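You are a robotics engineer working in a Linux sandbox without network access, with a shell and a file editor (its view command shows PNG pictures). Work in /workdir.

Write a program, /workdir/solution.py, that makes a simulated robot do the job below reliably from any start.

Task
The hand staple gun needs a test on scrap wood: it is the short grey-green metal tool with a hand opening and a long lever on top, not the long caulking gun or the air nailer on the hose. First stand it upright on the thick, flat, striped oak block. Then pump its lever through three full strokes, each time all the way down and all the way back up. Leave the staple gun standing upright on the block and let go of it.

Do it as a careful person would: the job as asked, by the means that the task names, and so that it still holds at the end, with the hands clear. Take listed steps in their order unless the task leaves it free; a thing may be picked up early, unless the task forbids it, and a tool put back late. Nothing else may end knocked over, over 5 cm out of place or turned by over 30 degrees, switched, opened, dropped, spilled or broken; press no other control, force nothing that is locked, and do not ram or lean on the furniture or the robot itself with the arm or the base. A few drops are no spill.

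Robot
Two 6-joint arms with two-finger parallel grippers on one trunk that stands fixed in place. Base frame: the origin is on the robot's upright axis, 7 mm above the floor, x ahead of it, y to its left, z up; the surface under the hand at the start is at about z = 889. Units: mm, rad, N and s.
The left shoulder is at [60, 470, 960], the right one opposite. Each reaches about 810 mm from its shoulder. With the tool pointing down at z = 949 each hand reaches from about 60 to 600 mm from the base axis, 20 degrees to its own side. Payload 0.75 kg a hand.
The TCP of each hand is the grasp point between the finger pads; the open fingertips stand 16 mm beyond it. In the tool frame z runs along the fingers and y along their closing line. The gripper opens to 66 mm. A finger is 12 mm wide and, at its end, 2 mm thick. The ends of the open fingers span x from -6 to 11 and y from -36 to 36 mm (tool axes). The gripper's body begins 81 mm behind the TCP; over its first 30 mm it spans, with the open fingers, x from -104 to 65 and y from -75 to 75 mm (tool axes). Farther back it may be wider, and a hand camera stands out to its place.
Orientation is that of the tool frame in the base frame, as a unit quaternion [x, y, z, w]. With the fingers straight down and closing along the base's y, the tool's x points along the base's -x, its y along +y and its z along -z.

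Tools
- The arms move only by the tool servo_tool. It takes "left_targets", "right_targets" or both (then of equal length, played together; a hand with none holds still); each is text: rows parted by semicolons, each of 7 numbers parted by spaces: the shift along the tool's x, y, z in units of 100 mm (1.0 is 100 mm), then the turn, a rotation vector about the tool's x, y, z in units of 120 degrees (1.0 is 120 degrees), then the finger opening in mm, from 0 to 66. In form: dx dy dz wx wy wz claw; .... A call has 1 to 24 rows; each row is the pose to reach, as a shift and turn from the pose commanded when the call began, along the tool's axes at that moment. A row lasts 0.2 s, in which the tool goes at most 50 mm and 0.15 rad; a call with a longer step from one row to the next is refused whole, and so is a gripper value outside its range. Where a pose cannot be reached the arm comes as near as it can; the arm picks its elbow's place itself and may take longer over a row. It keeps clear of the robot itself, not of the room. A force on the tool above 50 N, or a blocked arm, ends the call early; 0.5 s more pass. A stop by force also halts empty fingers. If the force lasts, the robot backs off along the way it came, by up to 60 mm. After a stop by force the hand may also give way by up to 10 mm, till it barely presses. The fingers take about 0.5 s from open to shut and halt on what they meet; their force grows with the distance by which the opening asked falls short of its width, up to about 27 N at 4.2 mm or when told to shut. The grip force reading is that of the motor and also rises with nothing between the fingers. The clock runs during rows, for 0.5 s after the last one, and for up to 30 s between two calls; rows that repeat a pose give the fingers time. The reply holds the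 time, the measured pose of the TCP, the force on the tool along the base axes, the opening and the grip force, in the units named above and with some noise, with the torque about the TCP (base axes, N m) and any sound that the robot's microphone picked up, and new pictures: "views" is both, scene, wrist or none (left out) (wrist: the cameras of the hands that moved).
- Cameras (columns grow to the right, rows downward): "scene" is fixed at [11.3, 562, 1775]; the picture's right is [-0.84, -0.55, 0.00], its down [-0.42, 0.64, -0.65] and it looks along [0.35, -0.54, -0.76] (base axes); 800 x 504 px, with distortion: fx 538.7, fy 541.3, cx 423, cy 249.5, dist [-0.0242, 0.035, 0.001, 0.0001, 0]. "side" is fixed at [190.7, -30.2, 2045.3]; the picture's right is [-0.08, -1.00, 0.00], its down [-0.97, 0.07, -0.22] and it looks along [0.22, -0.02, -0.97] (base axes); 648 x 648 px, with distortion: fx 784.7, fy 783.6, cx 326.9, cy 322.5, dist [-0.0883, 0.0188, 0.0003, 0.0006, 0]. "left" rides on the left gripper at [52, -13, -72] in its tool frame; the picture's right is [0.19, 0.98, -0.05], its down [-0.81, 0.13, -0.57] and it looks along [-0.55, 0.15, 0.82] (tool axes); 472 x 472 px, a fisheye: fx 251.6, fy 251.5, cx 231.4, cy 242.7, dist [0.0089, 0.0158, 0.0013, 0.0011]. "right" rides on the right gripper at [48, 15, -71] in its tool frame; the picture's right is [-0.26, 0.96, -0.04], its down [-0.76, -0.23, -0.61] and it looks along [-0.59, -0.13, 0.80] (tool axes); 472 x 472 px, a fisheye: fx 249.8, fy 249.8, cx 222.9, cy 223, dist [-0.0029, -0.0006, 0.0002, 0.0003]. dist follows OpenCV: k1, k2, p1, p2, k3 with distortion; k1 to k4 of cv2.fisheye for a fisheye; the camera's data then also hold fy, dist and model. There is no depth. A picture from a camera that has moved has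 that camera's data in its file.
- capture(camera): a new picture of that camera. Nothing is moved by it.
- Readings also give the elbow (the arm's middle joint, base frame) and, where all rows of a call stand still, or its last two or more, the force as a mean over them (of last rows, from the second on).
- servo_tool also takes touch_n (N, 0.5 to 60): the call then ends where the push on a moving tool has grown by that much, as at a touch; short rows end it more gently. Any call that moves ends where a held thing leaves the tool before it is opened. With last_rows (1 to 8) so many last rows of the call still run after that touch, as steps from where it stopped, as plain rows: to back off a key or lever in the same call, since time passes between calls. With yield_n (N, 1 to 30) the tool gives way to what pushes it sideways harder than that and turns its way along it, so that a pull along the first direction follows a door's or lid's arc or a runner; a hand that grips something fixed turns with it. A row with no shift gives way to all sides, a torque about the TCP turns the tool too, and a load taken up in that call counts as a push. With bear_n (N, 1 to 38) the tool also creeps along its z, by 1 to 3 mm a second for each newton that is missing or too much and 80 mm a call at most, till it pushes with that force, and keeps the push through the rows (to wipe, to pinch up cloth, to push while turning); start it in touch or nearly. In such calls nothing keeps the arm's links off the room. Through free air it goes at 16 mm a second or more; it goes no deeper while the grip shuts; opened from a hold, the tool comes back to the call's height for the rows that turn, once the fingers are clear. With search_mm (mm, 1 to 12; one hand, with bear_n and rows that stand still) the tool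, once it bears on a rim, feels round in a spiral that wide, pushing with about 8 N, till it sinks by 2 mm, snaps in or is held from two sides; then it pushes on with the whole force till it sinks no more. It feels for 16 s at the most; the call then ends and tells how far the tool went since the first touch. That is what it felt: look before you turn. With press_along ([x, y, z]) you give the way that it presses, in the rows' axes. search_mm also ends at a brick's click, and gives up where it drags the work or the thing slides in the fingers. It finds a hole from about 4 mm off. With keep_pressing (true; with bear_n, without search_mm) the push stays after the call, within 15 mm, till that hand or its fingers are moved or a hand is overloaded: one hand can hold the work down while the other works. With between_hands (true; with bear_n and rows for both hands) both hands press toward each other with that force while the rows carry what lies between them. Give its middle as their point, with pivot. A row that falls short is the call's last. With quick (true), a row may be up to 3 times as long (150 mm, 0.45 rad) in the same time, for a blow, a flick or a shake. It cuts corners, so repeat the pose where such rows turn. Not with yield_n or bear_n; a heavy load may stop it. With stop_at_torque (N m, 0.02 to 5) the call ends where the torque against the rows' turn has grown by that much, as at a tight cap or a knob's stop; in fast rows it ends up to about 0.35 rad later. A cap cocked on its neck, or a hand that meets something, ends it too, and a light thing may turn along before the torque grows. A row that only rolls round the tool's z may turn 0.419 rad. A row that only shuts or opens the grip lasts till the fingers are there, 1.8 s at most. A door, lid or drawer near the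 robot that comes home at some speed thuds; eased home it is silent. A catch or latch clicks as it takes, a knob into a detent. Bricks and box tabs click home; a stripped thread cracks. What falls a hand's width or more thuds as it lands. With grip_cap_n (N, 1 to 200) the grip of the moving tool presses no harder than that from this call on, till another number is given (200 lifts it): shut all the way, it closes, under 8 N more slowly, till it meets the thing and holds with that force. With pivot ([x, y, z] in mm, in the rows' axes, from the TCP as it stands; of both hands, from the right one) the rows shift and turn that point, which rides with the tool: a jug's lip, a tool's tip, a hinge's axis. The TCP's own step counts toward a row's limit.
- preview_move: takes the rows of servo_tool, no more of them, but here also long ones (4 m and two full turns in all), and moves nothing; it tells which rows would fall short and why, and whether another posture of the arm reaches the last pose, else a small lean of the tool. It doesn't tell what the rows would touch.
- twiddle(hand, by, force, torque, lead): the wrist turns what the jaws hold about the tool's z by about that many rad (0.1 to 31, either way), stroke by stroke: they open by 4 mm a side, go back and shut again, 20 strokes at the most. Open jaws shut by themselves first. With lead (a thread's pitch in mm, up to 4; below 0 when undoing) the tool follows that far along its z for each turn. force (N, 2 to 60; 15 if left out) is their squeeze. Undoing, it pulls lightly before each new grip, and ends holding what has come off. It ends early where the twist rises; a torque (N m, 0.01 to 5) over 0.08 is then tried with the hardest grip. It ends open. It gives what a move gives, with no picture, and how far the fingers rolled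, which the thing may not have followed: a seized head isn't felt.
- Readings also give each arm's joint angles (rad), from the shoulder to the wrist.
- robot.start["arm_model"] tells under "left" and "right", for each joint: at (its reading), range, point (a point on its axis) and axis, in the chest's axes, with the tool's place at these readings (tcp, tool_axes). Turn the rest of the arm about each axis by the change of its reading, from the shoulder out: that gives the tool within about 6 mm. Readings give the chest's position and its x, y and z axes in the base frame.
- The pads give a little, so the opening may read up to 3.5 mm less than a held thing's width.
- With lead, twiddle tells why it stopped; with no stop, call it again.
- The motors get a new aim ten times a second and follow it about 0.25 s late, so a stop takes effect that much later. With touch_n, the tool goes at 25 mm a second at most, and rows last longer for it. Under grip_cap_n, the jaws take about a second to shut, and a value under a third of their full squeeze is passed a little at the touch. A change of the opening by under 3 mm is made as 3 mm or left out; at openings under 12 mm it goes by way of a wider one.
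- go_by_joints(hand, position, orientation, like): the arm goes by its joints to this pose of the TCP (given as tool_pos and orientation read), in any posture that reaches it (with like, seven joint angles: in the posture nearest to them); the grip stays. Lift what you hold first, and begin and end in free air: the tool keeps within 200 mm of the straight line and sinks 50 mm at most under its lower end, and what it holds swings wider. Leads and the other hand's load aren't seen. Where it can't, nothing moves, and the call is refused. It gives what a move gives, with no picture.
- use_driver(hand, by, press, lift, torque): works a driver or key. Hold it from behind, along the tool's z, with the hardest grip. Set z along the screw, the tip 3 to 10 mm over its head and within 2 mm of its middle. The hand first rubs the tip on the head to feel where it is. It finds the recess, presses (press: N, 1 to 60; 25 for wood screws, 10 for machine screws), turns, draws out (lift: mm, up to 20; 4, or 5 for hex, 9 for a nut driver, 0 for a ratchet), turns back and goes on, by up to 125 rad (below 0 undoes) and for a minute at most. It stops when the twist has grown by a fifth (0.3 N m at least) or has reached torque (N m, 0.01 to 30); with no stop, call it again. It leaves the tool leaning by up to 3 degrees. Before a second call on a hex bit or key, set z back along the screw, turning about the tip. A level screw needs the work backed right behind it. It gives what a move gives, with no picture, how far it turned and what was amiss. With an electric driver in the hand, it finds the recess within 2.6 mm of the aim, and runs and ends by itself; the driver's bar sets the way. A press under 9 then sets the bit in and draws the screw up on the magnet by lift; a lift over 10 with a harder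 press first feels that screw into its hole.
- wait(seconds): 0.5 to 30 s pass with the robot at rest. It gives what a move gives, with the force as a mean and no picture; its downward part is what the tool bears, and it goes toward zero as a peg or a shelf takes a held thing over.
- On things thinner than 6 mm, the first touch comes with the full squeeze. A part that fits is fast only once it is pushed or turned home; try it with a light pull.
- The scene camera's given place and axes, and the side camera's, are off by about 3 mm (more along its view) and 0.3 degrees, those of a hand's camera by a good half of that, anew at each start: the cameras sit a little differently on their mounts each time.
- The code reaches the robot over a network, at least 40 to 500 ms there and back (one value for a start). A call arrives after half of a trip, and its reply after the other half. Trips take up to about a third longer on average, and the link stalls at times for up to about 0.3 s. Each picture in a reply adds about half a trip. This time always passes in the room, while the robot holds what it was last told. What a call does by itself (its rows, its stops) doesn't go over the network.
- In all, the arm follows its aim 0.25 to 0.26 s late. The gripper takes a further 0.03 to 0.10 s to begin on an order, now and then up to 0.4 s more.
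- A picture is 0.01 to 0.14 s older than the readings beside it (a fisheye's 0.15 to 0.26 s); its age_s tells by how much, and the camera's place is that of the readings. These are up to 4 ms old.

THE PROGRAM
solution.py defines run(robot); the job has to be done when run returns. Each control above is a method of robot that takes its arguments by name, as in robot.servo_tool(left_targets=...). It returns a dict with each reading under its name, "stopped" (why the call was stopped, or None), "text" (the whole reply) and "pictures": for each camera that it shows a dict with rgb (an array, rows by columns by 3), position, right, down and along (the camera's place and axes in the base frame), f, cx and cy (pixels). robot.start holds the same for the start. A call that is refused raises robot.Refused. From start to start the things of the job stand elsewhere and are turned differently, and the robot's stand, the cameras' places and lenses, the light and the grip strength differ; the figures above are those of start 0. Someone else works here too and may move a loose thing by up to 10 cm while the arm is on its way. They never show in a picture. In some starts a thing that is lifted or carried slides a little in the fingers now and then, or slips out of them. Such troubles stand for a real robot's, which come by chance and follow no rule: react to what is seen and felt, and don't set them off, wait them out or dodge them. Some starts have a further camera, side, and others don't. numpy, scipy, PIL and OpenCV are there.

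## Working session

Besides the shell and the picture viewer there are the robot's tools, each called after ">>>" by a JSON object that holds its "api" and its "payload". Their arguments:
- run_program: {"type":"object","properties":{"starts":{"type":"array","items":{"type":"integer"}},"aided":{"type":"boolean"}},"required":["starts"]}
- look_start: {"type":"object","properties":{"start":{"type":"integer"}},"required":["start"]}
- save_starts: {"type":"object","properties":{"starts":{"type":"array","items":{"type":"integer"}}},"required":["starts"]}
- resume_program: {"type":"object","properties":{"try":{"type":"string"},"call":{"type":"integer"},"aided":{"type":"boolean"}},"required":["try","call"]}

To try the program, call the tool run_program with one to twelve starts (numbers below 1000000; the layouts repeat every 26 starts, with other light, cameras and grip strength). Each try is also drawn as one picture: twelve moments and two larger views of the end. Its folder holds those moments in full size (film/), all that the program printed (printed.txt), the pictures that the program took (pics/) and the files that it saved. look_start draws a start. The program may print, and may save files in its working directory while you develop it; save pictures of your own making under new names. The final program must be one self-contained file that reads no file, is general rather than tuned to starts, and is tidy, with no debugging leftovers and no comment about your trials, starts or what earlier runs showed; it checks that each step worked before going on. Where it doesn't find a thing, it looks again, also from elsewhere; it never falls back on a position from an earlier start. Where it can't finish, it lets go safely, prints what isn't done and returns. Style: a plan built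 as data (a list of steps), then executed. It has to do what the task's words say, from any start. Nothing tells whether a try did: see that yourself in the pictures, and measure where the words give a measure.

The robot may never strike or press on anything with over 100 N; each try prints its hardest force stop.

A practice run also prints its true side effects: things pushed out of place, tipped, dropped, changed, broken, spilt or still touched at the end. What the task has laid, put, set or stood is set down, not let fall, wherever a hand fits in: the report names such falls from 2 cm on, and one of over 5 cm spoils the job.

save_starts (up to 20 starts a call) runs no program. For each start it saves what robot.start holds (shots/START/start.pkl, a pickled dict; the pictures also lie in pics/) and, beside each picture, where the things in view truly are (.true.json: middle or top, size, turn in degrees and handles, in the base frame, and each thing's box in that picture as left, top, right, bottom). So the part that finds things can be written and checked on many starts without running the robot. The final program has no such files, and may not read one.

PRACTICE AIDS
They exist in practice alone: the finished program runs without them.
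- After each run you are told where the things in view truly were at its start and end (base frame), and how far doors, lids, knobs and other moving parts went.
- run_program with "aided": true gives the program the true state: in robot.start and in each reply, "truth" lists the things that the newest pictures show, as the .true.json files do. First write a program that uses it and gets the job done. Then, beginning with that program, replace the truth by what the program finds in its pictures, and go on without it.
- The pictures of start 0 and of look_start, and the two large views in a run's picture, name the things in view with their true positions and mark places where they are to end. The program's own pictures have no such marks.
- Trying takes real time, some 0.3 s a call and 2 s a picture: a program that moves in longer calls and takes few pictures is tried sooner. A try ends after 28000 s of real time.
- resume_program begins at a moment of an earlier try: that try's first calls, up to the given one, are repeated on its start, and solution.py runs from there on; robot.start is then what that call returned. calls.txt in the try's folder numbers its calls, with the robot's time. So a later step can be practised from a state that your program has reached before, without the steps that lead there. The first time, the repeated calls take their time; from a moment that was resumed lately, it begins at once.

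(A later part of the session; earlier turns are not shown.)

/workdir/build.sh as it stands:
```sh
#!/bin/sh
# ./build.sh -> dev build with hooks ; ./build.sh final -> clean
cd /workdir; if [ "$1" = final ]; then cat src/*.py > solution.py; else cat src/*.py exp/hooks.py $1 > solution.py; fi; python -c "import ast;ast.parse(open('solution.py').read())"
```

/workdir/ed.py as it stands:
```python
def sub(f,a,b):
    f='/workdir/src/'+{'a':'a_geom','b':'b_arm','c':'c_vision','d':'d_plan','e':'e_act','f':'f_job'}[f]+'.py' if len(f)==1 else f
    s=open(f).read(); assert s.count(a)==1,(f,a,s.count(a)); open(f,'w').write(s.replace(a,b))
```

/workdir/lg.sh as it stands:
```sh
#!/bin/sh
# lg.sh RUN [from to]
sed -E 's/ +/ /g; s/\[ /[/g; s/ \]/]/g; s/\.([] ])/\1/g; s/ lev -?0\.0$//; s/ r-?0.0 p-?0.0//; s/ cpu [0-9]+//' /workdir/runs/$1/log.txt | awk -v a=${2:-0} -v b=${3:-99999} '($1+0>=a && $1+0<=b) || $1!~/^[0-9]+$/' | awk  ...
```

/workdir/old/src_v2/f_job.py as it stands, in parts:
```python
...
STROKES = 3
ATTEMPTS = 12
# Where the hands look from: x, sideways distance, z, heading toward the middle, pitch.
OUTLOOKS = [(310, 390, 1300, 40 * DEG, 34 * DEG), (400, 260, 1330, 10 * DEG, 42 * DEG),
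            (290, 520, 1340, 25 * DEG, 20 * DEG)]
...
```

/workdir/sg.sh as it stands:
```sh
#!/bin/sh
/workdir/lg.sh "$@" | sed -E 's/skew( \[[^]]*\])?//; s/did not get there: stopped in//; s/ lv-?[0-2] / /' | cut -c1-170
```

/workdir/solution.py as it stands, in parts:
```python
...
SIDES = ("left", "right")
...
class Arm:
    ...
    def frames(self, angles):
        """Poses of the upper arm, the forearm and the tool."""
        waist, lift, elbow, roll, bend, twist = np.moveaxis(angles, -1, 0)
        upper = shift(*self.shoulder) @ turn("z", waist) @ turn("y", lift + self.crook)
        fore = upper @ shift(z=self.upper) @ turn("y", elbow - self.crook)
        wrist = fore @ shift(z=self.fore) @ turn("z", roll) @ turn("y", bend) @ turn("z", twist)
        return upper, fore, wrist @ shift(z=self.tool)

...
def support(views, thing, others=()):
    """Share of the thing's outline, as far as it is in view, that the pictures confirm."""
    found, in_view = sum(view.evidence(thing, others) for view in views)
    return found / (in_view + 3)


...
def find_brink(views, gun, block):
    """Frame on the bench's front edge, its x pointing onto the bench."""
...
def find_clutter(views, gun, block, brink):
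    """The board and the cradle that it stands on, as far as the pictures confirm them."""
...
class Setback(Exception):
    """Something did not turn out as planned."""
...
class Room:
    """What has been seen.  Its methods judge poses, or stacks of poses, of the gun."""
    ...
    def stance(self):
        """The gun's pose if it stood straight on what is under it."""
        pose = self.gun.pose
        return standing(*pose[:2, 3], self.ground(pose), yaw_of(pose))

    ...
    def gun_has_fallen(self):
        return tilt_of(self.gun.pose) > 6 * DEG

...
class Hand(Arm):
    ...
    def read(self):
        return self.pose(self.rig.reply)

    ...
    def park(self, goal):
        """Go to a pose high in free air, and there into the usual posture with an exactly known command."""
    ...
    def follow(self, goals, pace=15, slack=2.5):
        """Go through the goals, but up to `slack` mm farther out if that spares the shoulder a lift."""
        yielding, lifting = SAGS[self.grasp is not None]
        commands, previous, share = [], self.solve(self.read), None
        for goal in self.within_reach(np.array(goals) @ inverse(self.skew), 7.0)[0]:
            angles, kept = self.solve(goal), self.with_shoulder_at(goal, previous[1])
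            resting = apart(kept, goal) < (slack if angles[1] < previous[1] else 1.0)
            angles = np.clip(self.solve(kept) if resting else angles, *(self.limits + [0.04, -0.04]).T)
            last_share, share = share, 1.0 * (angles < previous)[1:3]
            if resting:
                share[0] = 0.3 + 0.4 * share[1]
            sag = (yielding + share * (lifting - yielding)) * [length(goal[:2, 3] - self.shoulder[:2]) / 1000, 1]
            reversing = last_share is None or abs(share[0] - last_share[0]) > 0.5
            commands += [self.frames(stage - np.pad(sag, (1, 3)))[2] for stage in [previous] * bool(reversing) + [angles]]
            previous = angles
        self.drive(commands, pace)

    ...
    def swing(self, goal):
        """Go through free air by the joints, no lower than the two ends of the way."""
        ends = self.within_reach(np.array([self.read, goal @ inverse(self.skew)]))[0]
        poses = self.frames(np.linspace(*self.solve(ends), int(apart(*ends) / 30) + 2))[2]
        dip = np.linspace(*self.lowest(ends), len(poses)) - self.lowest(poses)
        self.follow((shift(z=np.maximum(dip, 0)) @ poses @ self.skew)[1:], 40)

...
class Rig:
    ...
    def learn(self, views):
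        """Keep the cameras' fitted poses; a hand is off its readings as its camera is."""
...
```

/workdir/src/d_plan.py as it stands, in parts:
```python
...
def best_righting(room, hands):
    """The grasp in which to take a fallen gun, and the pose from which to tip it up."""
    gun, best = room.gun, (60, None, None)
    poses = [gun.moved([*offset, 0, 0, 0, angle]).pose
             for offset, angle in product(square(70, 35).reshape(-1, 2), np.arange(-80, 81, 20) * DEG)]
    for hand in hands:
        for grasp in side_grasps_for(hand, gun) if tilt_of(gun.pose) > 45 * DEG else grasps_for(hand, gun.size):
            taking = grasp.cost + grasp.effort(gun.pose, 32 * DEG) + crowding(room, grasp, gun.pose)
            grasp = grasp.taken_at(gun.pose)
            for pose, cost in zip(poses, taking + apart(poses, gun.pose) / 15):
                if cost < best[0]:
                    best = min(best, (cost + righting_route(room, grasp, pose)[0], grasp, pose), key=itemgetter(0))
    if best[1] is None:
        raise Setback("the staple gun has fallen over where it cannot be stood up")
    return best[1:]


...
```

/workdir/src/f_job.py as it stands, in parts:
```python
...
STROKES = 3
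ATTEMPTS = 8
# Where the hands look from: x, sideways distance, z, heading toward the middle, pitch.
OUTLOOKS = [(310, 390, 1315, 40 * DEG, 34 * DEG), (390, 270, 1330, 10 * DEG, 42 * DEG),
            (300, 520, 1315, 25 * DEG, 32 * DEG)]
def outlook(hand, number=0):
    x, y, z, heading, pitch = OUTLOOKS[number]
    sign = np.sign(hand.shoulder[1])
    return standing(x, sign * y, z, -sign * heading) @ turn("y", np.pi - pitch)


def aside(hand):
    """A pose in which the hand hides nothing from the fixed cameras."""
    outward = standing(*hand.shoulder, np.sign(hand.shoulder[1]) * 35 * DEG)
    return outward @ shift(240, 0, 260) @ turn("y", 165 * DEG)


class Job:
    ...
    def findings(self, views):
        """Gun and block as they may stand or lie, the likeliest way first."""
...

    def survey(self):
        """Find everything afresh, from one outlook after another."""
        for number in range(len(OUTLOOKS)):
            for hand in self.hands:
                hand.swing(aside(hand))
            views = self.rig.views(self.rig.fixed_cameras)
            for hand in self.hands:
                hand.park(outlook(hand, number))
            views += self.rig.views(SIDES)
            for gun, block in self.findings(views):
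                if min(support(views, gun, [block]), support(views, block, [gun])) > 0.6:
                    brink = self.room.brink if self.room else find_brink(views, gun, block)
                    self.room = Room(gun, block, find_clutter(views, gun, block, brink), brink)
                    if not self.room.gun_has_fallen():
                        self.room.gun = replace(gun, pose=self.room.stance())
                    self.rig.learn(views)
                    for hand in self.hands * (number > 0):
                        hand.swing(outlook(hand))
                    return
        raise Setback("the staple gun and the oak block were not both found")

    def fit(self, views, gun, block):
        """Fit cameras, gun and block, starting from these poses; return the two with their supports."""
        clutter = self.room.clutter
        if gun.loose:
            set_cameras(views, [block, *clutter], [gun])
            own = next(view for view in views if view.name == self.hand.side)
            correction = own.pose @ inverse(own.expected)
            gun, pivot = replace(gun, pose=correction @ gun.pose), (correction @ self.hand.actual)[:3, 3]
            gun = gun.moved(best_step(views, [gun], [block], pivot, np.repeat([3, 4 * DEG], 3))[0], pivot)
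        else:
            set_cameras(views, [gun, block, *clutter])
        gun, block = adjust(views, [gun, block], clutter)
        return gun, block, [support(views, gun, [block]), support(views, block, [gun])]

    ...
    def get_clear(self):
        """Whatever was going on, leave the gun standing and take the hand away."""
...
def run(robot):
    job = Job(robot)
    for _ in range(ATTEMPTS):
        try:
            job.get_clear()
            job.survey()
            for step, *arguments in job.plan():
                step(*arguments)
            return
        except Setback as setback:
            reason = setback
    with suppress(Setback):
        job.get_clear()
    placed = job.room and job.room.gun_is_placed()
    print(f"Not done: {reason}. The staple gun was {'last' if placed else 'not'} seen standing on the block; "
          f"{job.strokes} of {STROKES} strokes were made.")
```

```bash
cd /workdir && ./sg.sh 035_start693 76 190 | grep -v "mv r" | cut -c1-170 | sed -E 's/ sup .*blk [0-9.]+//' | grep -vE "g66|get_clear"
```

```text
76 look [475.2 205.1 791.2] y-22.1 r57.3 p-0.4 err [2.4 7.4 -2.8] -0.1  | T [453 149 794] y-22.0 t90
76 STEP take L x-46 p15f [475.2 205.1 791.2 -22.1]
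78 mv l z972.8 d259 L4 F1,0,6 g34 
83 look [475.4 205.1 791.2] y-22.1 r57.3 p-0.4 err [2.7 7.3 -2.8] -0.1  
84 mv l z838.3 e0,2,0 d270 L2 F0,0,5 g34 
89 look [475.1 205.4 791.2] y-22.1 r57.3 p-0.4 err [2.3 7.7 -2.8] -0.1  
90 mv l z800.7 e-2,2,2 d268 L0 F-8,1,9 g33 
91 mv l z800.5 d268 L0 F-12,0,7 g11 | T [452 149 794] y-22.0 t90
91 STEP stand_up [475.2 205.1 791.2 -22.1]
93 !! SETBACK in drive the left arm  row 13 (left hand): the held thing left the tool; the commanded pose is now the measure
93 mv l z856.8 e51,-109,-50 d282 L0 F-6,0,-1 g0 | T [453 154 794] y-21.0 t90
94 mv l z856.9 d282 L0 F5,0,1 g34 
95 mv l z909.4 e3,-1,8 d286 L10 F14,1,-4 g34 
95 STEP finish
96 mv l z998.1 e0,0,9 d278 L13 F2,0,-8 g34 
104 !! SETBACK in look the staple gun or the block is not where it was
104 look [475.1 205.4 778.2] y-22.1 err [22.1 51.4 36.8] -1.1 lv18  
116 look [474.9 210 790.9] y-21.4 r57.3 p-0.4 err [2.7 7.1 -2.6] -0.4  
116 STEP take L x-46 p15f [474.9 210 790.9 -21.4]
118 mv l z974.0 d256 L3 F2,0,5 g34 
123 look [475.1 210.2 790.9] y-21.6 r57.3 p-0.4 err [2.7 7.3 -2.6] -0.6  
124 mv l z839.7 e-2,0,0 d272 L2 F1,0,5 g34 
129 look [475.1 210.3 790.9] y-21.7 r57.3 p-0.4 err [2.6 7.4 -2.6] -0.7  
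130 mv l z801.4 e-1,0,2 d269 L3 F-17,1,7 g33 
131 mv l z801.1 d268 L3 F-14,1,7 g11 | T [452 153 794] y-21.0 t90
131 STEP stand_up [474.9 210 790.9 -21.4]
134 !! SETBACK in drive the left arm  row 4 (left hand): the held thing left the tool; the commanded pose is now the measured
134 mv l z886.0 e32,-80,-22 d280 L0 F-3,0,-1 g0 | T [457 166 794] y-19.0 t90
135 mv l z885.8 d280 L0 F-5,-2,0 g34 
136 mv l z927.5 e3,0,7 d284 L9 F14,3,-5 g34 
136 STEP finish
137 mv l z1000.7 e9,3,5 d275 L10 F0,0,-7 g34 
145 look [448.4 151.4 778.2] y-15.7 err [-8.6 -14.6 36.8] 3.3  
145 !! SETBACK in finish the staple gun does not stand well on the block
157 look [477.7 223 791.3] y-18.9 r57.3 p-0.5 err [3.7 7.2 -2.8] 0.1  
157 STEP take L x-46 p15f [477.7 223 791.3 -18.9]
159 mv l z976.4 d255 L0 F2,0,4 g34 
164 look [477.8 223.1 791.3] y-19.0 r57.3 p-0.5 err [3.7 7.4 -2.8] -0.0  
165 mv l z838.7 e1,-1,0 d271 L2 F1,0,5 g34 
170 look [477.7 223.3 791.3] y-19.1 r57.3 p-0.5 err [3.5 7.6 -2.8] -0.1  
171 mv l z801.4 e1,-2,3 d269 L0 F0,0,11 g33 
172 mv l z801.2 e2,-4,5 d269 L-2 F4,-3,14 g33 
173 mv l z801.0 d269 L-2 F0,-2,8 g11 | T [456 163 794] y-18.0 t90
173 STEP stand_up [477.7 223 791.3 -18.9]
176 mv l z907.4 e-1,-1,-4 d239 L14 F-10,-6,-1 g11 | T [479 231 839] y-19.0 t3
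181 look [479.7 243.4 782.6] y-18.3 r2.6 p2.2 err [1.8 9.4 -3.9] 0.7  
182 mv l z908.9 d239 L16 F-4,-2,1 g34 | T [479 230 834] y-18.0 t0
183 mv l z912.0 e0,-1,-3 d240 L18 F0,-1,-8 g34 
183 STEP finish
184 mv l z1024.7 e0,0,-3 d239 L18 F1,0,-8 g34 
```

```bash
cd /workdir && sed -i 's/square(70, 35).reshape(-1, 2), np.arange(-80/square(105, 35).reshape(-1, 2), np.arange(-80/' src/d_plan.py && time python t_right.py 032_start667 025_start373 0 2 9 10 11 12 13 $(seq 16 30)
```

```text
032_start667 FAIL 0s
025_start373 FAIL 17s
0 FAIL 0s
2 FAIL 1s
9 FAIL 5s
10 r x-46 c3.1+6.7+45.5+1.5 lean7 mv66 yaw-40 bend25 1s
11 FAIL 0s
12 l x-20 c2.6+0.4+12.1+3.2 lean0 mv146 yaw40 bend33 2s
13 l x-23 c1.8+3.6+10.3+1.8 lean5 mv34 yaw-20 bend56 1s
16 r x-53 c2.3+0.1+0.0+0.8 lean0 mv0 yaw0 bend65 1s
17 l x-22 c1.5+0.0+0.0+1.2 lean0 mv40 yaw80 bend41 28s
18 r x-69 c3.6+0.0+0.0+0.8 lean0 mv34 yaw19 bend54 5s
19 l x-41 c3.1+0.0+4.8+22.8 lean0 mv2 yaw-40 bend34 17s
20 r x-30 c2.6+0.0+0.0+0.8 lean0 mv66 yaw-40 bend51 10s
21 r x-25 c1.8+0.0+0.0+3.1 lean0 mv0 yaw0 bend63 12s
22 l x-20 c2.6+10.4+82.0+3.6 lean12 mv49 yaw-20 bend21 2s
23 r x-24 c1.5+0.0+0.0+2.0 lean0 mv49 yaw19 bend80 3s
24 l x-23 c1.8+4.7+18.7+1.1 lean1 mv0 yaw0 bend57 0s
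25 r x-46 c2.3+0.0+0.0+1.8 lean0 mv34 yaw20 bend61 4s
26 r x-20 c2.6+3.3+11.1+1.1 lean0 mv33 yaw-20 bend28 1s
27 FAIL 0s
28 l x-20 c1.8+0.0+11.7+22.8 lean0 mv78 yaw0 bend31 4s
29 FAIL 0s
30 FAIL 0s
real	2m8.358s
user	4m10.535s
sys	0m0.851s
```

View /workdir/v/a.png

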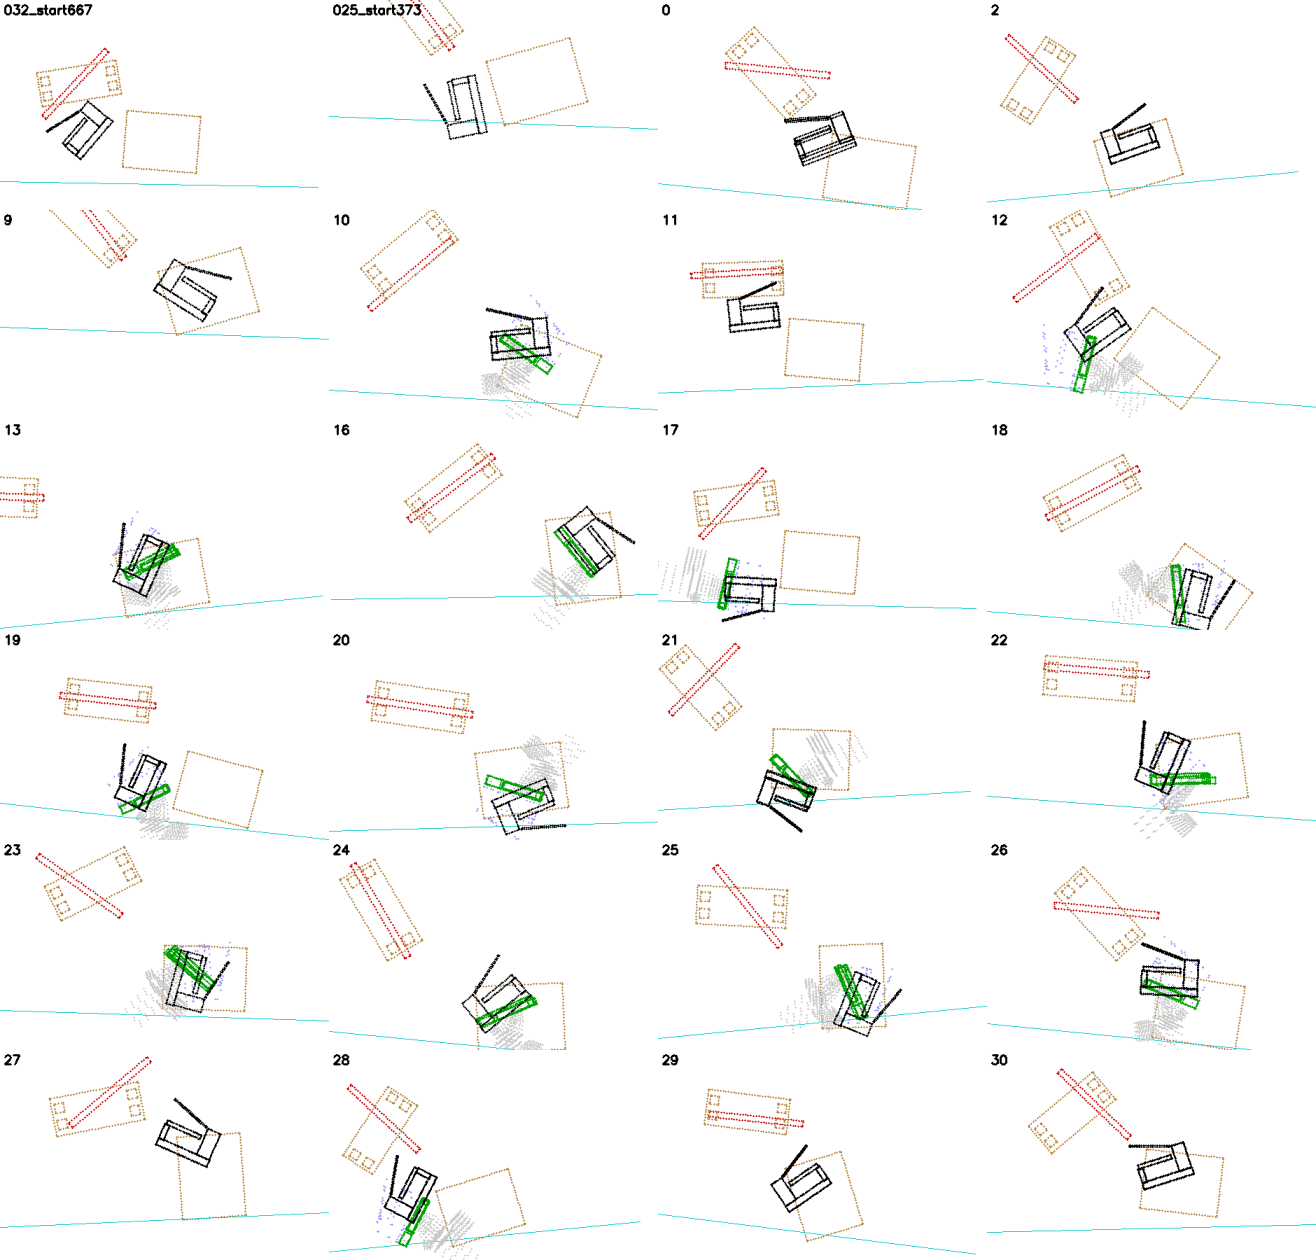

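```bash
cd /workdir && cat > /tmp/e.py <<'EOF'
import sys,re; sys.path.insert(0,'/workdir')
from ed import *
s=open('/workdir/src/f_job.py').read()
old=s[s.index('    def survey(self):'):s.index('    def fit(self')]
sub('f',old,'''    def views_from(self, number):
        for hand in self.hands:
            hand.swing(aside(hand))
        views = self.rig.views(self.rig.fixed_cameras)
        for hand in self.hands:
            hand.park(outlook(hand, number))
        return views + self.rig.views(SIDES)

    def map_room(self, views, gun, block):
        brink = self.room.brink if self.room else find_brink(views, gun, block)
        self.room = Room(gun, block, find_clutter(views, gun, block, brink), brink)
        if not self.room.gun_has_fallen():
            self.room.gun = replace(gun, pose=self.room.stance())
        self.rig.learn(views)

    def survey(self):
        """Find everything afresh, from one outlook after another."""
        for number in range(len(OUTLOOKS)):
            views = self.views_from(number)
            for gun, block in self.findings(views):
                if min(support(views, gun, [block]), support(views, block, [gun])) > 0.6:
                    self.map_room(views, gun, block)
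                    for hand in self.hands * (number > 0):
                        hand.swing(outlook(hand))
                    return
        raise Setback("the staple gun and the oak block were not both found")

''')
sub('f','ATTEMPTS = 8','ATTEMPTS = 12')
sub('f','''        except Setback as setback:
            reason = setback
    with suppress(Setback):
        job.get_clear()''','''        except TROUBLES as trouble:
            reason = trouble
    with suppress(*TROUBLES):
        job.get_clear()''')
sub('f','''ATTEMPTS = 12
''','''ATTEMPTS = 12
TROUBLES = Setback, ValueError, cv2.error       # the last two: a fit that has broken down
''')
sub('e','''            commands += [self.frames(stage - np.pad(sag, (1, 3)))[2] for stage in [previous] * bool(reversing) + [angles]]
''','''            stages = [previous, angles] if reversing else [angles]
            commands += [self.frames(stage - np.pad(sag, (1, 3)))[2] for stage in stages]
''')
EOF
python /tmp/e.py; ./build.sh final; awk 'length>120{print FILENAME": "FNR}' solution.py; python -m pyflakes solution.py 2>&1 | head; python - <<'EOF'
import ast,re
s=open('/workdir/solution.py').read(); t=ast.parse(s)
names=[n.name for n in ast.walk(t) if isinstance(n,(ast.FunctionDef,ast.ClassDef))]+[x.id for n in t.body if isinstance(n,ast.Assign) for x in ast.walk(n.targets[0]) if isinstance(x,ast.Name)]
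print([n for n in names if len(re.findall(r'\b'+n+r'\b',s))<2])
for f in ast.walk(t):
    if isinstance(f,ast.FunctionDef):
        st={x.id for x in ast.walk(f) if isinstance(x,ast.Name) and isinstance(x.ctx,ast.Store)}|{a.arg for a in f.args.args}; ld={x.id for x in ast.walk(f) if isinstance(x,ast.Name) and isinstance(x.ctx,ast.Load)}
        if st-ld-{'_','self'}: print(f.name,st-ld)
EOF
grep -nE "open\(|pickle|truth|print" solution.py; wc -l solution.py; time python t_plan.py | cut -c1-200
```

```text
python3.13: No module named pyflakes
['run']
1816:    print(f"Not done: {reason}. The staple gun was {'last' if placed else 'not'} seen standing on the block; "
1817 solution.py
0: 7s | R x66 p-48 d178 ln0 cr0.0 s127/c0.4/t0 | R x11 p-40 d211 ln0 cr0.0 H236/c0.8/t0 s138/c0.5/t0 | m38 press r 24 0 c0.3
1: 6s | L x-75 p32 d252 ln0 cr0.0 s107/c0.4/t0 | R x10 p-48 d197 ln0 cr0.0 H236/c0.8/t0 s98/c0.3/t0 | m36 press r 36 0 c1.7
2: 5s | L x10 p-32f d225 ln0 cr0.0 s189/c0.8/t0 H244/c0.9/t0 | m41 press r 12 0 c0.8
3: 6s | L x18 p-48 d153 ln0 cr0.0 s171/c0.5/t0 H239/c0.8/t0 | R x14 p8 d186 ln0 cr0.0 s108/c0.4/t0 | m39 press r 12 0 c0.1
4: 5s | L x-71 p16 d202 ln0 cr0.0 s161/c1.9/t5 | R x10 p-32f d198 ln0 cr0.0 H232/c1.3/t0 s65/c0.2/t0 | m39 press r 36 0 c1.2
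5: 6s | L x13 p0f d222 ln0 cr0.0 s190/c0.6/t0 | R x11 p-16 d192 ln0 cr0.0 s88/c0.3/t0 H238/c0.9/t0 | m34 press r 0 0 c0.4
6: 5s | L x18 p-48f d280 ln0 cr0.0 s182/c0.6/t0 H177/c0.7/t0 | m24 press r 24 0 c1.9
7: 6s | L x-31 p56 d162 ln0 cr0.0 s181/c0.7/t0 | R x10 p-48 d183 ln0 cr0.0 s40/c0.2/t0 H219/c0.8/t0 s95/c0.3/t0 | m44 press r 36 0 c0.9
8: 6s | L x8 p-56 d257 ln0 cr0.0 s126/c1.1/t0 H235/c0.8/t0 | R x13 p0 d180 ln0 cr0.0 s115/c0.4/t0 | m42 press r 0 0 c0.0
9: 5s | L x-76 p64 d230 ln0 cr0.0 s238/c1.8/t0 | R x-76 p67f d103 ln16 cr0.3 s59/c3.0/t9 | R x-32 p64 d171 ln0 cr0.2 H160/c2.4/t0 s28/c0.1/t0 | m18 press r 54 0 c2.1
10: 6s | L x17 p16 d199 ln0 cr0.0 s116/c0.5/t0 | R x21 p-48 d180 ln0 cr0.0 s60/c0.2/t0 H248/c0.9/t0 s123/c0.4/t0 | m39 press r 24 0 c0.5
11: 5s | L x60 p-18 d150 ln6 cr0.4 s38/c1.0/t6 | L x8 p-56 d198 ln0 cr0.0 H307/c1.0/t0 | m31 press r 36 0 c1.9
12: 7s | L x10 p-48 d209 ln0 cr0.0 s169/c0.5/t0 H237/c0.8/t0 | R x15 p8 d182 ln0 cr0.0 s142/c0.5/t0 | m37 press r 12 0 c0.3
13: 7s | L x19 p-56f d300 ln0 cr0.0 s270/c0.8/t0 H229/c0.8/t0 | m37 press r 54 0 c2.9
14: 5s | L x11 p-24 d174 ln0 cr0.0 s217/c1.0/t0 H179/c0.7/t0 | m24 press r 24 0 c1.4
15: 5s | R x12 p-32f d205 ln0 cr0.0 s237/c0.7/t0 H208/c0.8/t0 s61/c0.2/t0 | m38 press r 24 0 c0.5
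16: 5s | R x-77 p32 d182 ln0 cr0.0 s201/c0.6/t0 | R x16 p16 d190 ln0 cr1.2 H170/c1.4/t5 s21/c0.1/t0 | m43 press r 24 0 c0.2
17: 5s | L x-3 p40f d285 ln0 cr0.0 H289/c1.0/t0 | m31 press l 36 0 c0.8
18: 7s | L x11 p-40f d229 ln0 cr0.0 s212/c0.6/t0 | R x10 p-48 d183 ln0 cr0.0 s56/c0.2/t0 H189/c0.7/t0 s114/c0.4/t0 | m37 press r 24 0 c0.5
19: 6s | L x-72 p8 d207 ln0 cr0.0 s158/c0.7/t0 | R x11 p-24f d190 ln0 cr0.0 s158/c0.5/t0 H248/c0.9/t0 | m42 press r 0 0 c0.2
20: 6s | L x19 p-72 d260 ln0 cr0.3 s96/c0.3/t0 H303/c1.0/t0 | m26 press r 36 0 c1.9
21: 5s | L x13 p0 d229 ln0 cr0.0 s100/c0.3/t0 | L x8 p-56 d185 ln0 cr0.0 H213/c0.8/t0 s49/c0.2/t0 | m34 press r 36 0 c1.9
22: 10s | L x10 p-54 d112 ln23 cr2.7 s82/c4.7/t14 | L x11 p-40f d192 ln0 cr0.0 s205/c0.6/t0 | R x11 p-40 d180 ln0 cr0.0 s49/c0.2/t0 H142/c0.6/t0 s92/c0.3/t0 | m38 press r 24 0 c1.6
23: 8s | L x66 p-26f d144 ln7 cr0.5 s317/c1.8/t7 | R x10 p-40f d183 ln0 cr0.0 s19/c0.1/t0 H144/c0.6/t0 s146/c0.5/t0 | m37 press r 36 0 c1.1
24: 6s | L x20 p-56 d217 ln0 cr0.0 s174/c0.5/t0 H196/c0.7/t0 | m27 press r 24 0 c1.7
25: 6s | L x13 p-8 d183 ln0 cr0.0 s86/c0.3/t0 | R x10 p-48 d185 ln0 cr0.0 s115/c0.4/t0 H150/c0.6/t0 s110/c0.4/t0 | m42 press r 36 0 c0.9
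real	1m23.141s
user	2m42.476s
sys	0m0.844s
```

```bash
cd /workdir && cp solution.py old/solution_036.py && rm -rf old/src_v8 && cp -r src old/src_v8; cat strokes.py
```

```text
# python strokes.py RUN.. : the last looks (up, down, up, down, up, down, up, end) as seen by a far camera -> v/a.png
from dev import *
import json
from PIL import Image
rows=[]
for arg in sys.argv[1:]:
  pat,_,force=arg.partition(':')
  for d in sorted(glob.glob('runs/'+pat)):
    P={c:sorted(glob.glob(f'{d}/pics/*_{c}.png'),key=lambda f:int(os.path.basename(f).split('_')[0]))[-8:] for c in ('scene','side','left','right')}
    def view(c,k):
        j=json.load(open(P[c][k][:-3]+'json')); j['rgb']=np.array(Image.open(P[c][k]).convert('RGB')); return View(c,j,[])
    own=max(SIDES,key=lambda c:length(view(c,5).eye-view(c,6).eye)); other=[s for s in SIDES if s!=own][0]
    v=view(own,5); c=v.eye+v.pose[:3,2]*95-[0,0,20]
    print(d[5:],np.diff([round(view(own,k).eye[2]) for k in range(7)]))
    for cam in (force.split(',') if force else [other]):
        cam=other if cam=='o' else cam; ims=[]
        for k in range(8):
            v=view(cam,k); u,w=v.project(c).astype(int); R=int(v.picture['f']*135/length(c-v.eye))
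            im=cv2.copyMakeBorder(v.picture['rgb'][...,::-1],*[300]*4,cv2.BORDER_CONSTANT)[w+300-R:w+300+R,u+300-R:u+300+R]
            ims.append(cv2.resize(im,(100,100),interpolation=cv2.INTER_CUBIC))
        row=np.hstack(ims); cv2.putText(row,d.split('start')[1],(2,14),0,0.5,(0,0,255),2); rows.append(row)
rows+=[rows[0]*0]*(len(rows)%2); n=len(rows)//2; cv2.imwrite('v/a.png',np.hstack([np.vstack(rows[0::2]),np.vstack(rows[1::2])]))
```

>>> {"api": "run_program", "payload": {"starts": [702,703,704,705,706,707,708,709,710,711,712,713]}}

```text
start 702: the program ran to its end; ended at 322 s after 260 calls; force stops 0; side effects: none; picture: runs/036_start702/film.png
truly, at the start (base frame, mm): staple gun middle [532.0, 109.0, 949.0], turned -119.0 degrees; oak worktop offcut middle [404.0, -225.0, 909.0], turned 81.0 degrees; staple gun lever middle [547.0, 134.0, 1030.0], turned to -0.0 degrees (shut 0.0, open 24.0); caulking gun rod middle [427.0, 613.0, 916.0], slid to 0.0 (shut 0.0, open 142.0); caulking gun middle [632.0, 473.0, 911.0], turned 45.0 degrees; caulking gun trigger middle [573.0, 567.0, 908.0], turned to -0.0 degrees (shut 0.0, open 24.0); nailer magazine middle [614.0, -429.0, 931.0], slid to 0.0 (shut 0.0, open 116.0); nailer magazine catch middle [649.0, -500.0, 931.0], slid to -0.0 (shut 0.0, open 3.0); nailer safety nose middle [593.0, -286.0, 920.0], slid to -0.0 (shut 0.0, open 8.0)
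truly, at the end (base frame, mm): staple gun middle [440.0, -209.0, 989.0], turned -101.0 degrees; oak worktop offcut middle [404.0, -225.0, 909.0], turned 81.0 degrees; staple gun lever middle [446.0, -180.0, 1070.0], turned to -0.0 degrees (shut 0.0, open 24.0)
truly, parts that move: staple gun lever turns from 0 (shut) to 24 (open) degrees: -0 at the start, -0 to 24 on the way, -0 at the end; caulking gun rod slides from 0 (shut) to 142 (open) mm: 0 at the start, 0 to 0 on the way, 0 at the end; caulking gun trigger turns from 0 (shut) to 24 (open) degrees: -0 at the start, -0 to -0 on the way, -0 at the end; nailer magazine slides from 0 (shut) to 116 (open) mm: 0 at the start, 0 to 0 on the way, 0 at the end; nailer magazine catch slides from 0 (shut) to 3 (open) mm: -0 at the start, -0 to -0 on the way, -0 at the end; nailer safety nose slides from 0 (shut) to 8 (open) mm: -0 at the start, -0 to -0 on the way, -0 at the end; nailer trigger slides from 0 (shut) to 7 (open) mm: -0 at the start, -0 to -0 on the way, -0 at the end; marking bench drawer slides from 0 (shut) to 337 (open) mm: 0 at the start, 0 to 0 on the way, 0 at the end

start 703: the program ran to its end; ended at 363 s after 262 calls; force stops 0; side effects: none; picture: runs/036_start703/film.png
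truly, at the start (base frame, mm): staple gun middle [521.0, 59.0, 942.0], turned -42.0 degrees; oak worktop offcut middle [548.0, -226.0, 902.0], turned 4.0 degrees; staple gun lever middle [500.0, 78.0, 1020.0], turned to -0.0 degrees (shut 0.0, open 24.0); caulking gun middle [627.0, 492.0, 904.0], turned 9.0 degrees; caulking gun rod middle [543.0, 721.0, 909.0], slid to 0.0 (shut 0.0, open 139.0); nozzle cap middle [606.0, 309.0, 910.0], turned 9.0 degrees; caulking gun trigger middle [633.0, 601.0, 901.0], turned to -0.0 degrees (shut 0.0, open 24.0)
truly, at the end (base frame, mm): staple gun middle [550.0, -218.0, 981.0], turned -140.0 degrees; oak worktop offcut middle [548.0, -226.0, 902.0], turned 4.0 degrees; staple gun lever middle [572.0, -200.0, 1059.0], turned to -0.0 degrees (shut 0.0, open 24.0)
truly, parts that move: staple gun lever turns from 0 (shut) to 24 (open) degrees: -0 at the start, -0 to 24 on the way, -0 at the end; caulking gun rod slides from 0 (shut) to 139 (open) mm: 0 at the start, 0 to 0 on the way, 0 at the end; caulking gun trigger turns from 0 (shut) to 24 (open) degrees: -0 at the start, -0 to -0 on the way, -0 at the end; marking bench drawer slides from 0 (shut) to 330 (open) mm: 26.5 at the start, 26.5 to 26.5 on the way, 26.5 at the end; nailer safety nose slides from 0 (shut) to 8 (open) mm: -0 at the start, -0 to -0 on the way, -0 at the end; nailer trigger slides from 0 (shut) to 7 (open) mm: -0 at the start, -0 to -0 on the way, -0 at the end; nailer magazine slides from 0 (shut) to 113 (open) mm: 0 at the start, 0 to 0 on the way, 0 at the end; nailer magazine catch slides from 0 (shut) to 3 (open) mm: -0 at the start, -0 to -0 on the way, -0 at the end

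start 704: the program ran to its end; ended at 288 s after 230 calls; force stops 0; side effects: none; picture: runs/036_start704/film.png
truly, at the start (base frame, mm): staple gun middle [515.0, 303.0, 849.0], turned -96.0 degrees; oak worktop offcut middle [451.0, -32.0, 813.0], turned 107.0 degrees; staple gun lever middle [518.0, 329.0, 920.0], turned to -0.0 degrees (shut 0.0, open 24.0); nozzle cap middle [477.0, 433.0, 820.0], turned -2.0 degrees; nailer safety nose middle [629.0, -87.0, 823.0], slid to -0.0 (shut 0.0, open 7.0)
truly, at the end (base frame, mm): staple gun middle [455.0, -32.0, 884.0], turned 86.0 degrees; oak worktop offcut middle [451.0, -32.0, 813.0], turned 107.0 degrees; staple gun lever middle [453.0, -57.0, 955.0], turned to -0.0 degrees (shut 0.0, open 24.0)
truly, parts that move: staple gun lever turns from 0 (shut) to 24 (open) degrees: -0 at the start, -0 to 24 on the way, -0 at the end; nailer safety nose slides from 0 (shut) to 7 (open) mm: -0 at the start, -0 to -0 on the way, -0 at the end; nailer magazine slides from 0 (shut) to 102 (open) mm: 0 at the start, 0 to 0 on the way, 0 at the end; nailer magazine catch slides from 0 (shut) to 3 (open) mm: -0 at the start, -0 to -0 on the way, -0 at the end; marking bench drawer slides from 0 (shut) to 297 (open) mm: 0 at the start, 0 to 0 on the way, 0 at the end; caulking gun trigger turns from 0 (shut) to 24 (open) degrees: -0 at the start, -0 to -0 on the way, -0 at the end; iron heat dial turns from 0 (shut) to 270 (open) degrees: 0 at the start, 0 to 0 on the way, 0 at the end; nailer trigger slides from 0 (shut) to 6 (open) mm: -0 at the start, -0 to -0 on the way, -0 at the end

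start 705: the program ran to its end; ended at 290 s after 255 calls; force stops 0; side effects: none; picture: runs/036_start705/film.png
truly, at the start (base frame, mm): staple gun middle [643.0, 203.0, 821.0], turned 96.0 degrees; oak worktop offcut middle [484.0, -78.0, 785.0], turned 17.0 degrees; staple gun lever middle [645.0, 177.0, 893.0], turned to -0.0 degrees (shut 0.0, open 24.0); nozzle cap middle [619.0, 348.0, 792.0], turned -5.0 degrees; nailer safety nose middle [618.0, -180.0, 795.0], slid to -0.0 (shut 0.0, open 8.0)
truly, at the end (base frame, mm): staple gun middle [498.0, -84.0, 857.0], turned 30.0 degrees; oak worktop offcut middle [484.0, -78.0, 785.0], turned 17.0 degrees; staple gun lever middle [475.0, -97.0, 929.0], turned to -0.0 degrees (shut 0.0, open 24.0)
truly, parts that move: staple gun lever turns from 0 (shut) to 24 (open) degrees: -0 at the start, -0 to 24 on the way, -0 at the end; nailer safety nose slides from 0 (shut) to 8 (open) mm: -0 at the start, -0 to -0 on the way, -0 at the end; iron heat dial turns from 0 (shut) to 270 (open) degrees: 0 at the start, 0 to 0 on the way, 0 at the end; marking bench drawer slides from 0 (shut) to 302 (open) mm: 0 at the start, 0 to 0 on the way, 0 at the end; caulking gun trigger turns from 0 (shut) to 24 (open) degrees: -0 at the start, -0 to -0 on the way, -0 at the end; nailer trigger slides from 0 (shut) to 7 (open) mm: -0 at the start, -0 to -0 on the way, -0 at the end; nailer magazine slides from 0 (shut) to 104 (open) mm: 0 at the start, 0 to 0 on the way, 0 at the end; nailer magazine catch slides from 0 (shut) to 3 (open) mm: -0 at the start, -0 to -0 on the way, -0 at the end

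start 706: the program ran to its end; ended at 346 s after 263 calls; force stops 0; side effects: none; picture: runs/036_start706/film.png
truly, at the start (base frame, mm): staple gun middle [566.0, 46.0, 858.0], turned -48.0 degrees; oak worktop offcut middle [526.0, -169.0, 821.0], turned 84.0 degrees; staple gun lever middle [548.0, 66.0, 932.0], turned to -0.0 degrees (shut 0.0, open 24.0)
truly, at the end (base frame, mm): staple gun middle [508.0, -138.0, 895.0], turned -109.0 degrees; oak worktop offcut middle [526.0, -169.0, 821.0], turned 84.0 degrees; staple gun lever middle [517.0, -113.0, 968.0], turned to -0.0 degrees (shut 0.0, open 24.0)
truly, parts that move: staple gun lever turns from 0 (shut) to 24 (open) degrees: -0 at the start, -0 to 24 on the way, -0 at the end; nailer safety nose slides from 0 (shut) to 8 (open) mm: -0 at the start, -0 to -0 on the way, -0 at the end; marking bench drawer slides from 0 (shut) to 307 (open) mm: 0 at the start, 0 to 0 on the way, 0 at the end; nailer trigger slides from 0 (shut) to 7 (open) mm: -0 at the start, -0 to -0 on the way, -0 at the end; nailer magazine slides from 0 (shut) to 106 (open) mm: 0 at the start, 0 to 0 on the way, 0 at the end; nailer magazine catch slides from 0 (shut) to 3 (open) mm: -0 at the start, -0 to -0 on the way, -0 at the end; air coupler collar slides from 0 (shut) to 6 (open) mm: -0 at the start, -0 to -0 on the way, -0 at the end; samples bench drawer slides from 0 (shut) to 307 (open) mm: 45 at the start, 45 to 45 on the way, 45 at the end

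start 707: the program ran to its end; ended at 283 s after 257 calls; force stops 0; side effects: none; picture: runs/036_start707/film.png
truly, at the start (base frame, mm): staple gun middle [512.0, 160.0, 839.0], turned 138.0 degrees; oak worktop offcut middle [452.0, -217.0, 803.0], turned 95.0 degrees; staple gun lever middle [531.0, 142.0, 911.0], turned to -0.0 degrees (shut 0.0, open 24.0); nailer safety nose middle [603.0, -140.0, 814.0], slid to -0.0 (shut 0.0, open 8.0); nozzle cap middle [595.0, 395.0, 811.0], turned 47.0 degrees
truly, at the end (base frame, mm): staple gun middle [462.0, -209.0, 875.0], turned 59.0 degrees; oak worktop offcut middle [452.0, -217.0, 803.0], turned 95.0 degrees; staple gun lever middle [449.0, -231.0, 947.0], turned to -0.0 degrees (shut 0.0, open 24.0)
truly, parts that move: staple gun lever turns from 0 (shut) to 24 (open) degrees: -0 at the start, -0 to 24 on the way, -0 at the end; nailer safety nose slides from 0 (shut) to 8 (open) mm: -0 at the start, -0 to -0 on the way, -0 at the end; caulking gun rod slides from 0 (shut) to 127 (open) mm: 0 at the start, 0 to 0 on the way, 0 at the end; marking bench drawer slides from 0 (shut) to 301 (open) mm: 0 at the start, 0 to 0 on the way, 0 at the end; nailer trigger slides from 0 (shut) to 7 (open) mm: -0 at the start, -0 to -0 on the way, -0 at the end; nailer magazine slides from 0 (shut) to 103 (open) mm: 0 at the start, 0 to 0 on the way, 0 at the end; nailer magazine catch slides from 0 (shut) to 3 (open) mm: -0 at the start, -0 to -0 on the way, -0 at the end; air coupler collar slides from 0 (shut) to 6 (open) mm: -0 at the start, -0 to -0 on the way, -0 at the end

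start 708: the program ran to its end; ended at 301 s after 207 calls; force stops 0; side effects: none; picture: runs/036_start708/film.png
truly, at the start (base frame, mm): staple gun middle [535.0, 210.0, 969.0], turned 152.0 degrees; oak worktop offcut middle [436.0, -141.0, 932.0], turned -100.0 degrees; staple gun lever middle [559.0, 197.0, 1044.0], turned to -0.0 degrees (shut 0.0, open 24.0); caulking gun middle [562.0, 600.0, 934.0], turned 28.0 degrees; nozzle cap middle [597.0, 430.0, 940.0], turned 27.0 degrees; caulking gun rod middle [419.0, 781.0, 939.0], slid to 0.0 (shut 0.0, open 132.0); caulking gun trigger middle [535.0, 700.0, 931.0], turned to -0.0 degrees (shut 0.0, open 24.0)
truly, at the end (base frame, mm): staple gun middle [445.0, -93.0, 1007.0], turned 128.0 degrees; oak worktop offcut middle [436.0, -141.0, 932.0], turned -100.0 degrees; staple gun lever middle [461.0, -114.0, 1081.0], turned to -0.0 degrees (shut 0.0, open 24.0)
truly, parts that move: staple gun lever turns from 0 (shut) to 24 (open) degrees: -0 at the start, -0 to 24 on the way, -0 at the end; caulking gun rod slides from 0 (shut) to 132 (open) mm: 0 at the start, 0 to 0 on the way, 0 at the end; caulking gun trigger turns from 0 (shut) to 24 (open) degrees: -0 at the start, -0 to -0 on the way, -0 at the end; nailer safety nose slides from 0 (shut) to 8 (open) mm: -0 at the start, -0 to -0 on the way, -0 at the end; marking bench drawer slides from 0 (shut) to 312 (open) mm: 0 at the start, 0 to 0 on the way, 0 at the end; nailer trigger slides from 0 (shut) to 7 (open) mm: -0 at the start, -0 to -0 on the way, -0 at the end; nailer magazine slides from 0 (shut) to 107 (open) mm: 0 at the start, 0 to 0 on the way, 0 at the end; nailer magazine catch slides from 0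 (shut) to 3 (open) mm: -0 at the start, -0 to -0 on the way, -0 at the end

start 709: the program ran to its end; ended at 328 s after 291 calls; force stops 0; side effects: none; picture: runs/036_start709/film.png
truly, at the start (base frame, mm): staple gun middle [470.0, 102.0, 1026.0], turned 26.0 degrees; oak worktop offcut middle [440.0, -208.0, 985.0], turned -120.0 degrees; staple gun lever middle [444.0, 89.0, 1108.0], turned to -0.0 degrees (shut 0.0, open 24.0); caulking gun middle [626.0, 512.0, 988.0], turned 2.0 degrees; nozzle cap middle [581.0, 327.0, 994.0], turned 2.0 degrees; nailer magazine middle [640.0, -398.0, 1008.0], slid to 0.0 (shut 0.0, open 117.0); nailer magazine catch middle [678.0, -468.0, 1008.0], slid to -0.0 (shut 0.0, open 3.0); nailer safety nose middle [613.0, -253.0, 997.0], slid to -0.0 (shut 0.0, open 9.0); caulking gun trigger middle [647.0, 623.0, 985.0], turned to -0.0 degrees (shut 0.0, open 24.0); caulking gun rod middle [570.0, 757.0, 993.0], slid to 0.0 (shut 0.0, open 144.0)
truly, at the end (base frame, mm): staple gun middle [415.0, -170.0, 1067.0], turned -120.0 degrees; oak worktop offcut middle [441.0, -208.0, 985.0], turned -120.0 degrees; staple gun lever middle [430.0, -145.0, 1148.0], turned to -0.0 degrees (shut 0.0, open 24.0); nozzle cap middle [581.0, 327.0, 994.0], turned 2.0 degrees; nailer magazine middle [640.0, -398.0, 1008.0], slid to 0.0 (shut 0.0, open 117.0); caulking gun middle [626.0, 512.0, 988.0], turned 2.0 degrees
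truly, parts that move: staple gun lever turns from 0 (shut) to 24 (open) degrees: -0 at the start, -0 to 24 on the way, -0 at the end; nailer magazine slides from 0 (shut) to 117 (open) mm: 0 at the start, 0 to 0 on the way, 0 at the end; nailer magazine catch slides from 0 (shut) to 3 (open) mm: -0 at the start, -0 to -0 on the way, -0 at the end; nailer safety nose slides from 0 (shut) to 9 (open) mm: -0 at the start, -0 to -0 on the way, -0 at the end; caulking gun trigger turns from 0 (shut) to 24 (open) degrees: -0 at the start, -0 to -0 on the way, -0 at the end; caulking gun rod slides from 0 (shut) to 144 (open) mm: 0 at the start, 0 to 0 on the way, 0 at the end; marking bench drawer slides from 0 (shut) to 341 (open) mm: 0 at the start, 0 to 0 on the way, 0 at the end; nailer trigger slides from 0 (shut) to 7 (open) mm: -0 at the start, -0 to -0 on the way, -0 at the end

start 710: the program ran to its end; ended at 373 s after 258 calls; force stops 0; side effects: none; picture: runs/036_start710/film.png
truly, at the start (base frame, mm): staple gun middle [575.0, 177.0, 879.0], turned 133.0 degrees; oak worktop offcut middle [487.0, -166.0, 842.0], turned -115.0 degrees; staple gun lever middle [593.0, 158.0, 953.0], turned to -0.0 degrees (shut 0.0, open 24.0); caulking gun rod middle [434.0, 610.0, 849.0], slid to 0.0 (shut 0.0, open 130.0); caulking gun trigger middle [569.0, 574.0, 841.0], turned to -0.0 degrees (shut 0.0, open 24.0)
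truly, at the end (base frame, mm): staple gun middle [495.0, -167.0, 916.0], turned 43.0 degrees; oak worktop offcut middle [487.0, -166.0, 842.0], turned -115.0 degrees; staple gun lever middle [476.0, -186.0, 989.0], turned to -0.0 degrees (shut 0.0, open 24.0)
truly, parts that move: staple gun lever turns from 0 (shut) to 24 (open) degrees: -0 at the start, -0 to 24 on the way, -0 at the end; caulking gun rod slides from 0 (shut) to 130 (open) mm: 0 at the start, 0 to 0 on the way, 0 at the end; caulking gun trigger turns from 0 (shut) to 24 (open) degrees: -0 at the start, -0 to -0 on the way, -0 at the end; marking bench drawer slides from 0 (shut) to 308 (open) mm: 0 at the start, 0 to 0 on the way, 0 at the end; nailer safety nose slides from 0 (shut) to 8 (open) mm: -0 at the start, -0 to -0 on the way, -0 at the end; nailer trigger slides from 0 (shut) to 7 (open) mm: -0 at the start, -0 to -0 on the way, -0 at the end; nailer magazine slides from 0 (shut) to 106 (open) mm: 0 at the start, 0 to 0 on the way, 0 at the end; nailer magazine catch slides from 0 (shut) to 3 (open) mm: -0 at the start, -0 to -0 on the way, -0 at the end

start 711: the program ran to its end; ended at 343 s after 344 calls; force stops 0; side effects: none; picture: runs/036_start711/film.png
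truly, at the start (base frame, mm): staple gun middle [698.0, 216.0, 1037.0], turned -23.0 degrees; oak worktop offcut middle [688.0, -214.0, 995.0], turned 106.0 degrees; staple gun lever middle [671.0, 227.0, 1119.0], turned to -0.0 degrees (shut 0.0, open 24.0)
truly, at the end (base frame, mm): staple gun middle [673.0, -163.0, 1077.0], turned 46.0 degrees; oak worktop offcut middle [688.0, -214.0, 995.0], turned 106.0 degrees; staple gun lever middle [652.0, -184.0, 1159.0], turned to -0.0 degrees (shut 0.0, open 24.0)
truly, parts that move: staple gun lever turns from 0 (shut) to 24 (open) degrees: -0 at the start, -0 to 24 on the way, -0 at the end; caulking gun trigger turns from 0 (shut) to 24 (open) degrees: -0 at the start, -0 to -0 on the way, -0 at the end; marking bench drawer slides from 0 (shut) to 343 (open) mm: 0 at the start, 0 to 0 on the way, 0 at the end; nailer safety nose slides from 0 (shut) to 9 (open) mm: -0 at the start, -0 to -0 on the way, -0 at the end; nailer magazine slides from 0 (shut) to 118 (open) mm: 0 at the start, 0 to 0 on the way, 0 at the end; nailer trigger slides from 0 (shut) to 8 (open) mm: -0 at the start, -0 to -0 on the way, -0 at the end; nailer magazine catch slides from 0 (shut) to 3 (open) mm: -0 at the start, -0 to -0 on the way, -0 at the end

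start 712: the program ran to its end; ended at 309 s after 267 calls; force stops 0; side effects: none; picture: runs/036_start712/film.png
truly, at the start (base frame, mm): staple gun middle [467.0, 116.0, 982.0], turned -32.0 degrees; oak worktop offcut middle [441.0, -256.0, 940.0], turned -111.0 degrees; staple gun lever middle [442.0, 132.0, 1064.0], turned to -0.0 degrees (shut 0.0, open 24.0); caulking gun middle [645.0, 588.0, 942.0], turned 18.0 degrees; nozzle cap middle [653.0, 396.0, 949.0], turned 18.0 degrees; nailer magazine middle [673.0, -353.0, 963.0], slid to 0.0 (shut 0.0, open 118.0)
truly, at the end (base frame, mm): staple gun middle [451.0, -228.0, 1023.0], turned -133.0 degrees; oak worktop offcut middle [441.0, -256.0, 940.0], turned -111.0 degrees; staple gun lever middle [471.0, -207.0, 1105.0], turned to -0.0 degrees (shut 0.0, open 24.0)
truly, parts that move: staple gun lever turns from 0 (shut) to 24 (open) degrees: -0 at the start, -0 to 24 on the way, -0 at the end; nailer magazine slides from 0 (shut) to 118 (open) mm: 0 at the start, 0 to 0 on the way, 0 at the end; caulking gun rod slides from 0 (shut) to 145 (open) mm: 0 at the start, 0 to 0 on the way, 0 at the end; marking bench drawer slides from 0 (shut) to 344 (open) mm: 0 at the start, 0 to 0 on the way, 0 at the end; nailer safety nose slides from 0 (shut) to 9 (open) mm: -0 at the start, -0 to -0 on the way, -0 at the end; nailer trigger slides from 0 (shut) to 8 (open) mm: -0 at the start, -0 to -0 on the way, -0 at the end; nailer magazine catch slides from 0 (shut) to 3 (open) mm: -0 at the start, -0 to -0 on the way, -0 at the end; air coupler collar slides from 0 (shut) to 6 (open) mm: -0 at the start, -0 to -0 on the way, -0 at the end

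start 713: the program ran to its end; ended at 256 s after 215 calls; force stops 0; side effects: none; picture: runs/036_start713/film.png
truly, at the start (base frame, mm): staple gun middle [620.0, 208.0, 920.0], turned 88.0 degrees; oak worktop offcut middle [503.0, -86.0, 884.0], turned -94.0 degrees; staple gun lever middle [620.0, 182.0, 991.0], turned to -0.0 degrees (shut 0.0, open 24.0); nozzle cap middle [612.0, 366.0, 891.0], turned 24.0 degrees
truly, at the end (base frame, mm): staple gun middle [476.0, -75.0, 955.0], turned 97.0 degrees; oak worktop offcut middle [503.0, -85.0, 884.0], turned -94.0 degrees; staple gun lever middle [479.0, -100.0, 1026.0], turned to -0.0 degrees (shut 0.0, open 24.0)
truly, parts that move: staple gun lever turns from 0 (shut) to 24 (open) degrees: -0 at the start, -0 to 24 on the way, -0 at the end; caulking gun rod slides from 0 (shut) to 126 (open) mm: 0 at the start, 0 to 0 on the way, 0 at the end; iron heat dial turns from 0 (shut) to 270 (open) degrees: 0 at the start, 0 to 0 on the way, 0 at the end; marking bench drawer slides from 0 (shut) to 298 (open) mm: 0 at the start, 0 to 0 on the way, 0 at the end; caulking gun trigger turns from 0 (shut) to 24 (open) degrees: -0 at the start, -0 to -0 on the way, -0 at the end; nailer safety nose slides from 0 (shut) to 7 (open) mm: -0 at the start, -0 to -0 on the way, -0 at the end; nailer trigger slides from 0 (shut) to 7 (open) mm: -0 at the start, -0 to -0 on the way, -0 at the end; nailer magazine slides from 0 (shut) to 103 (open) mm: 0 at the start, 0 to 0 on the way, 0 at the end
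```

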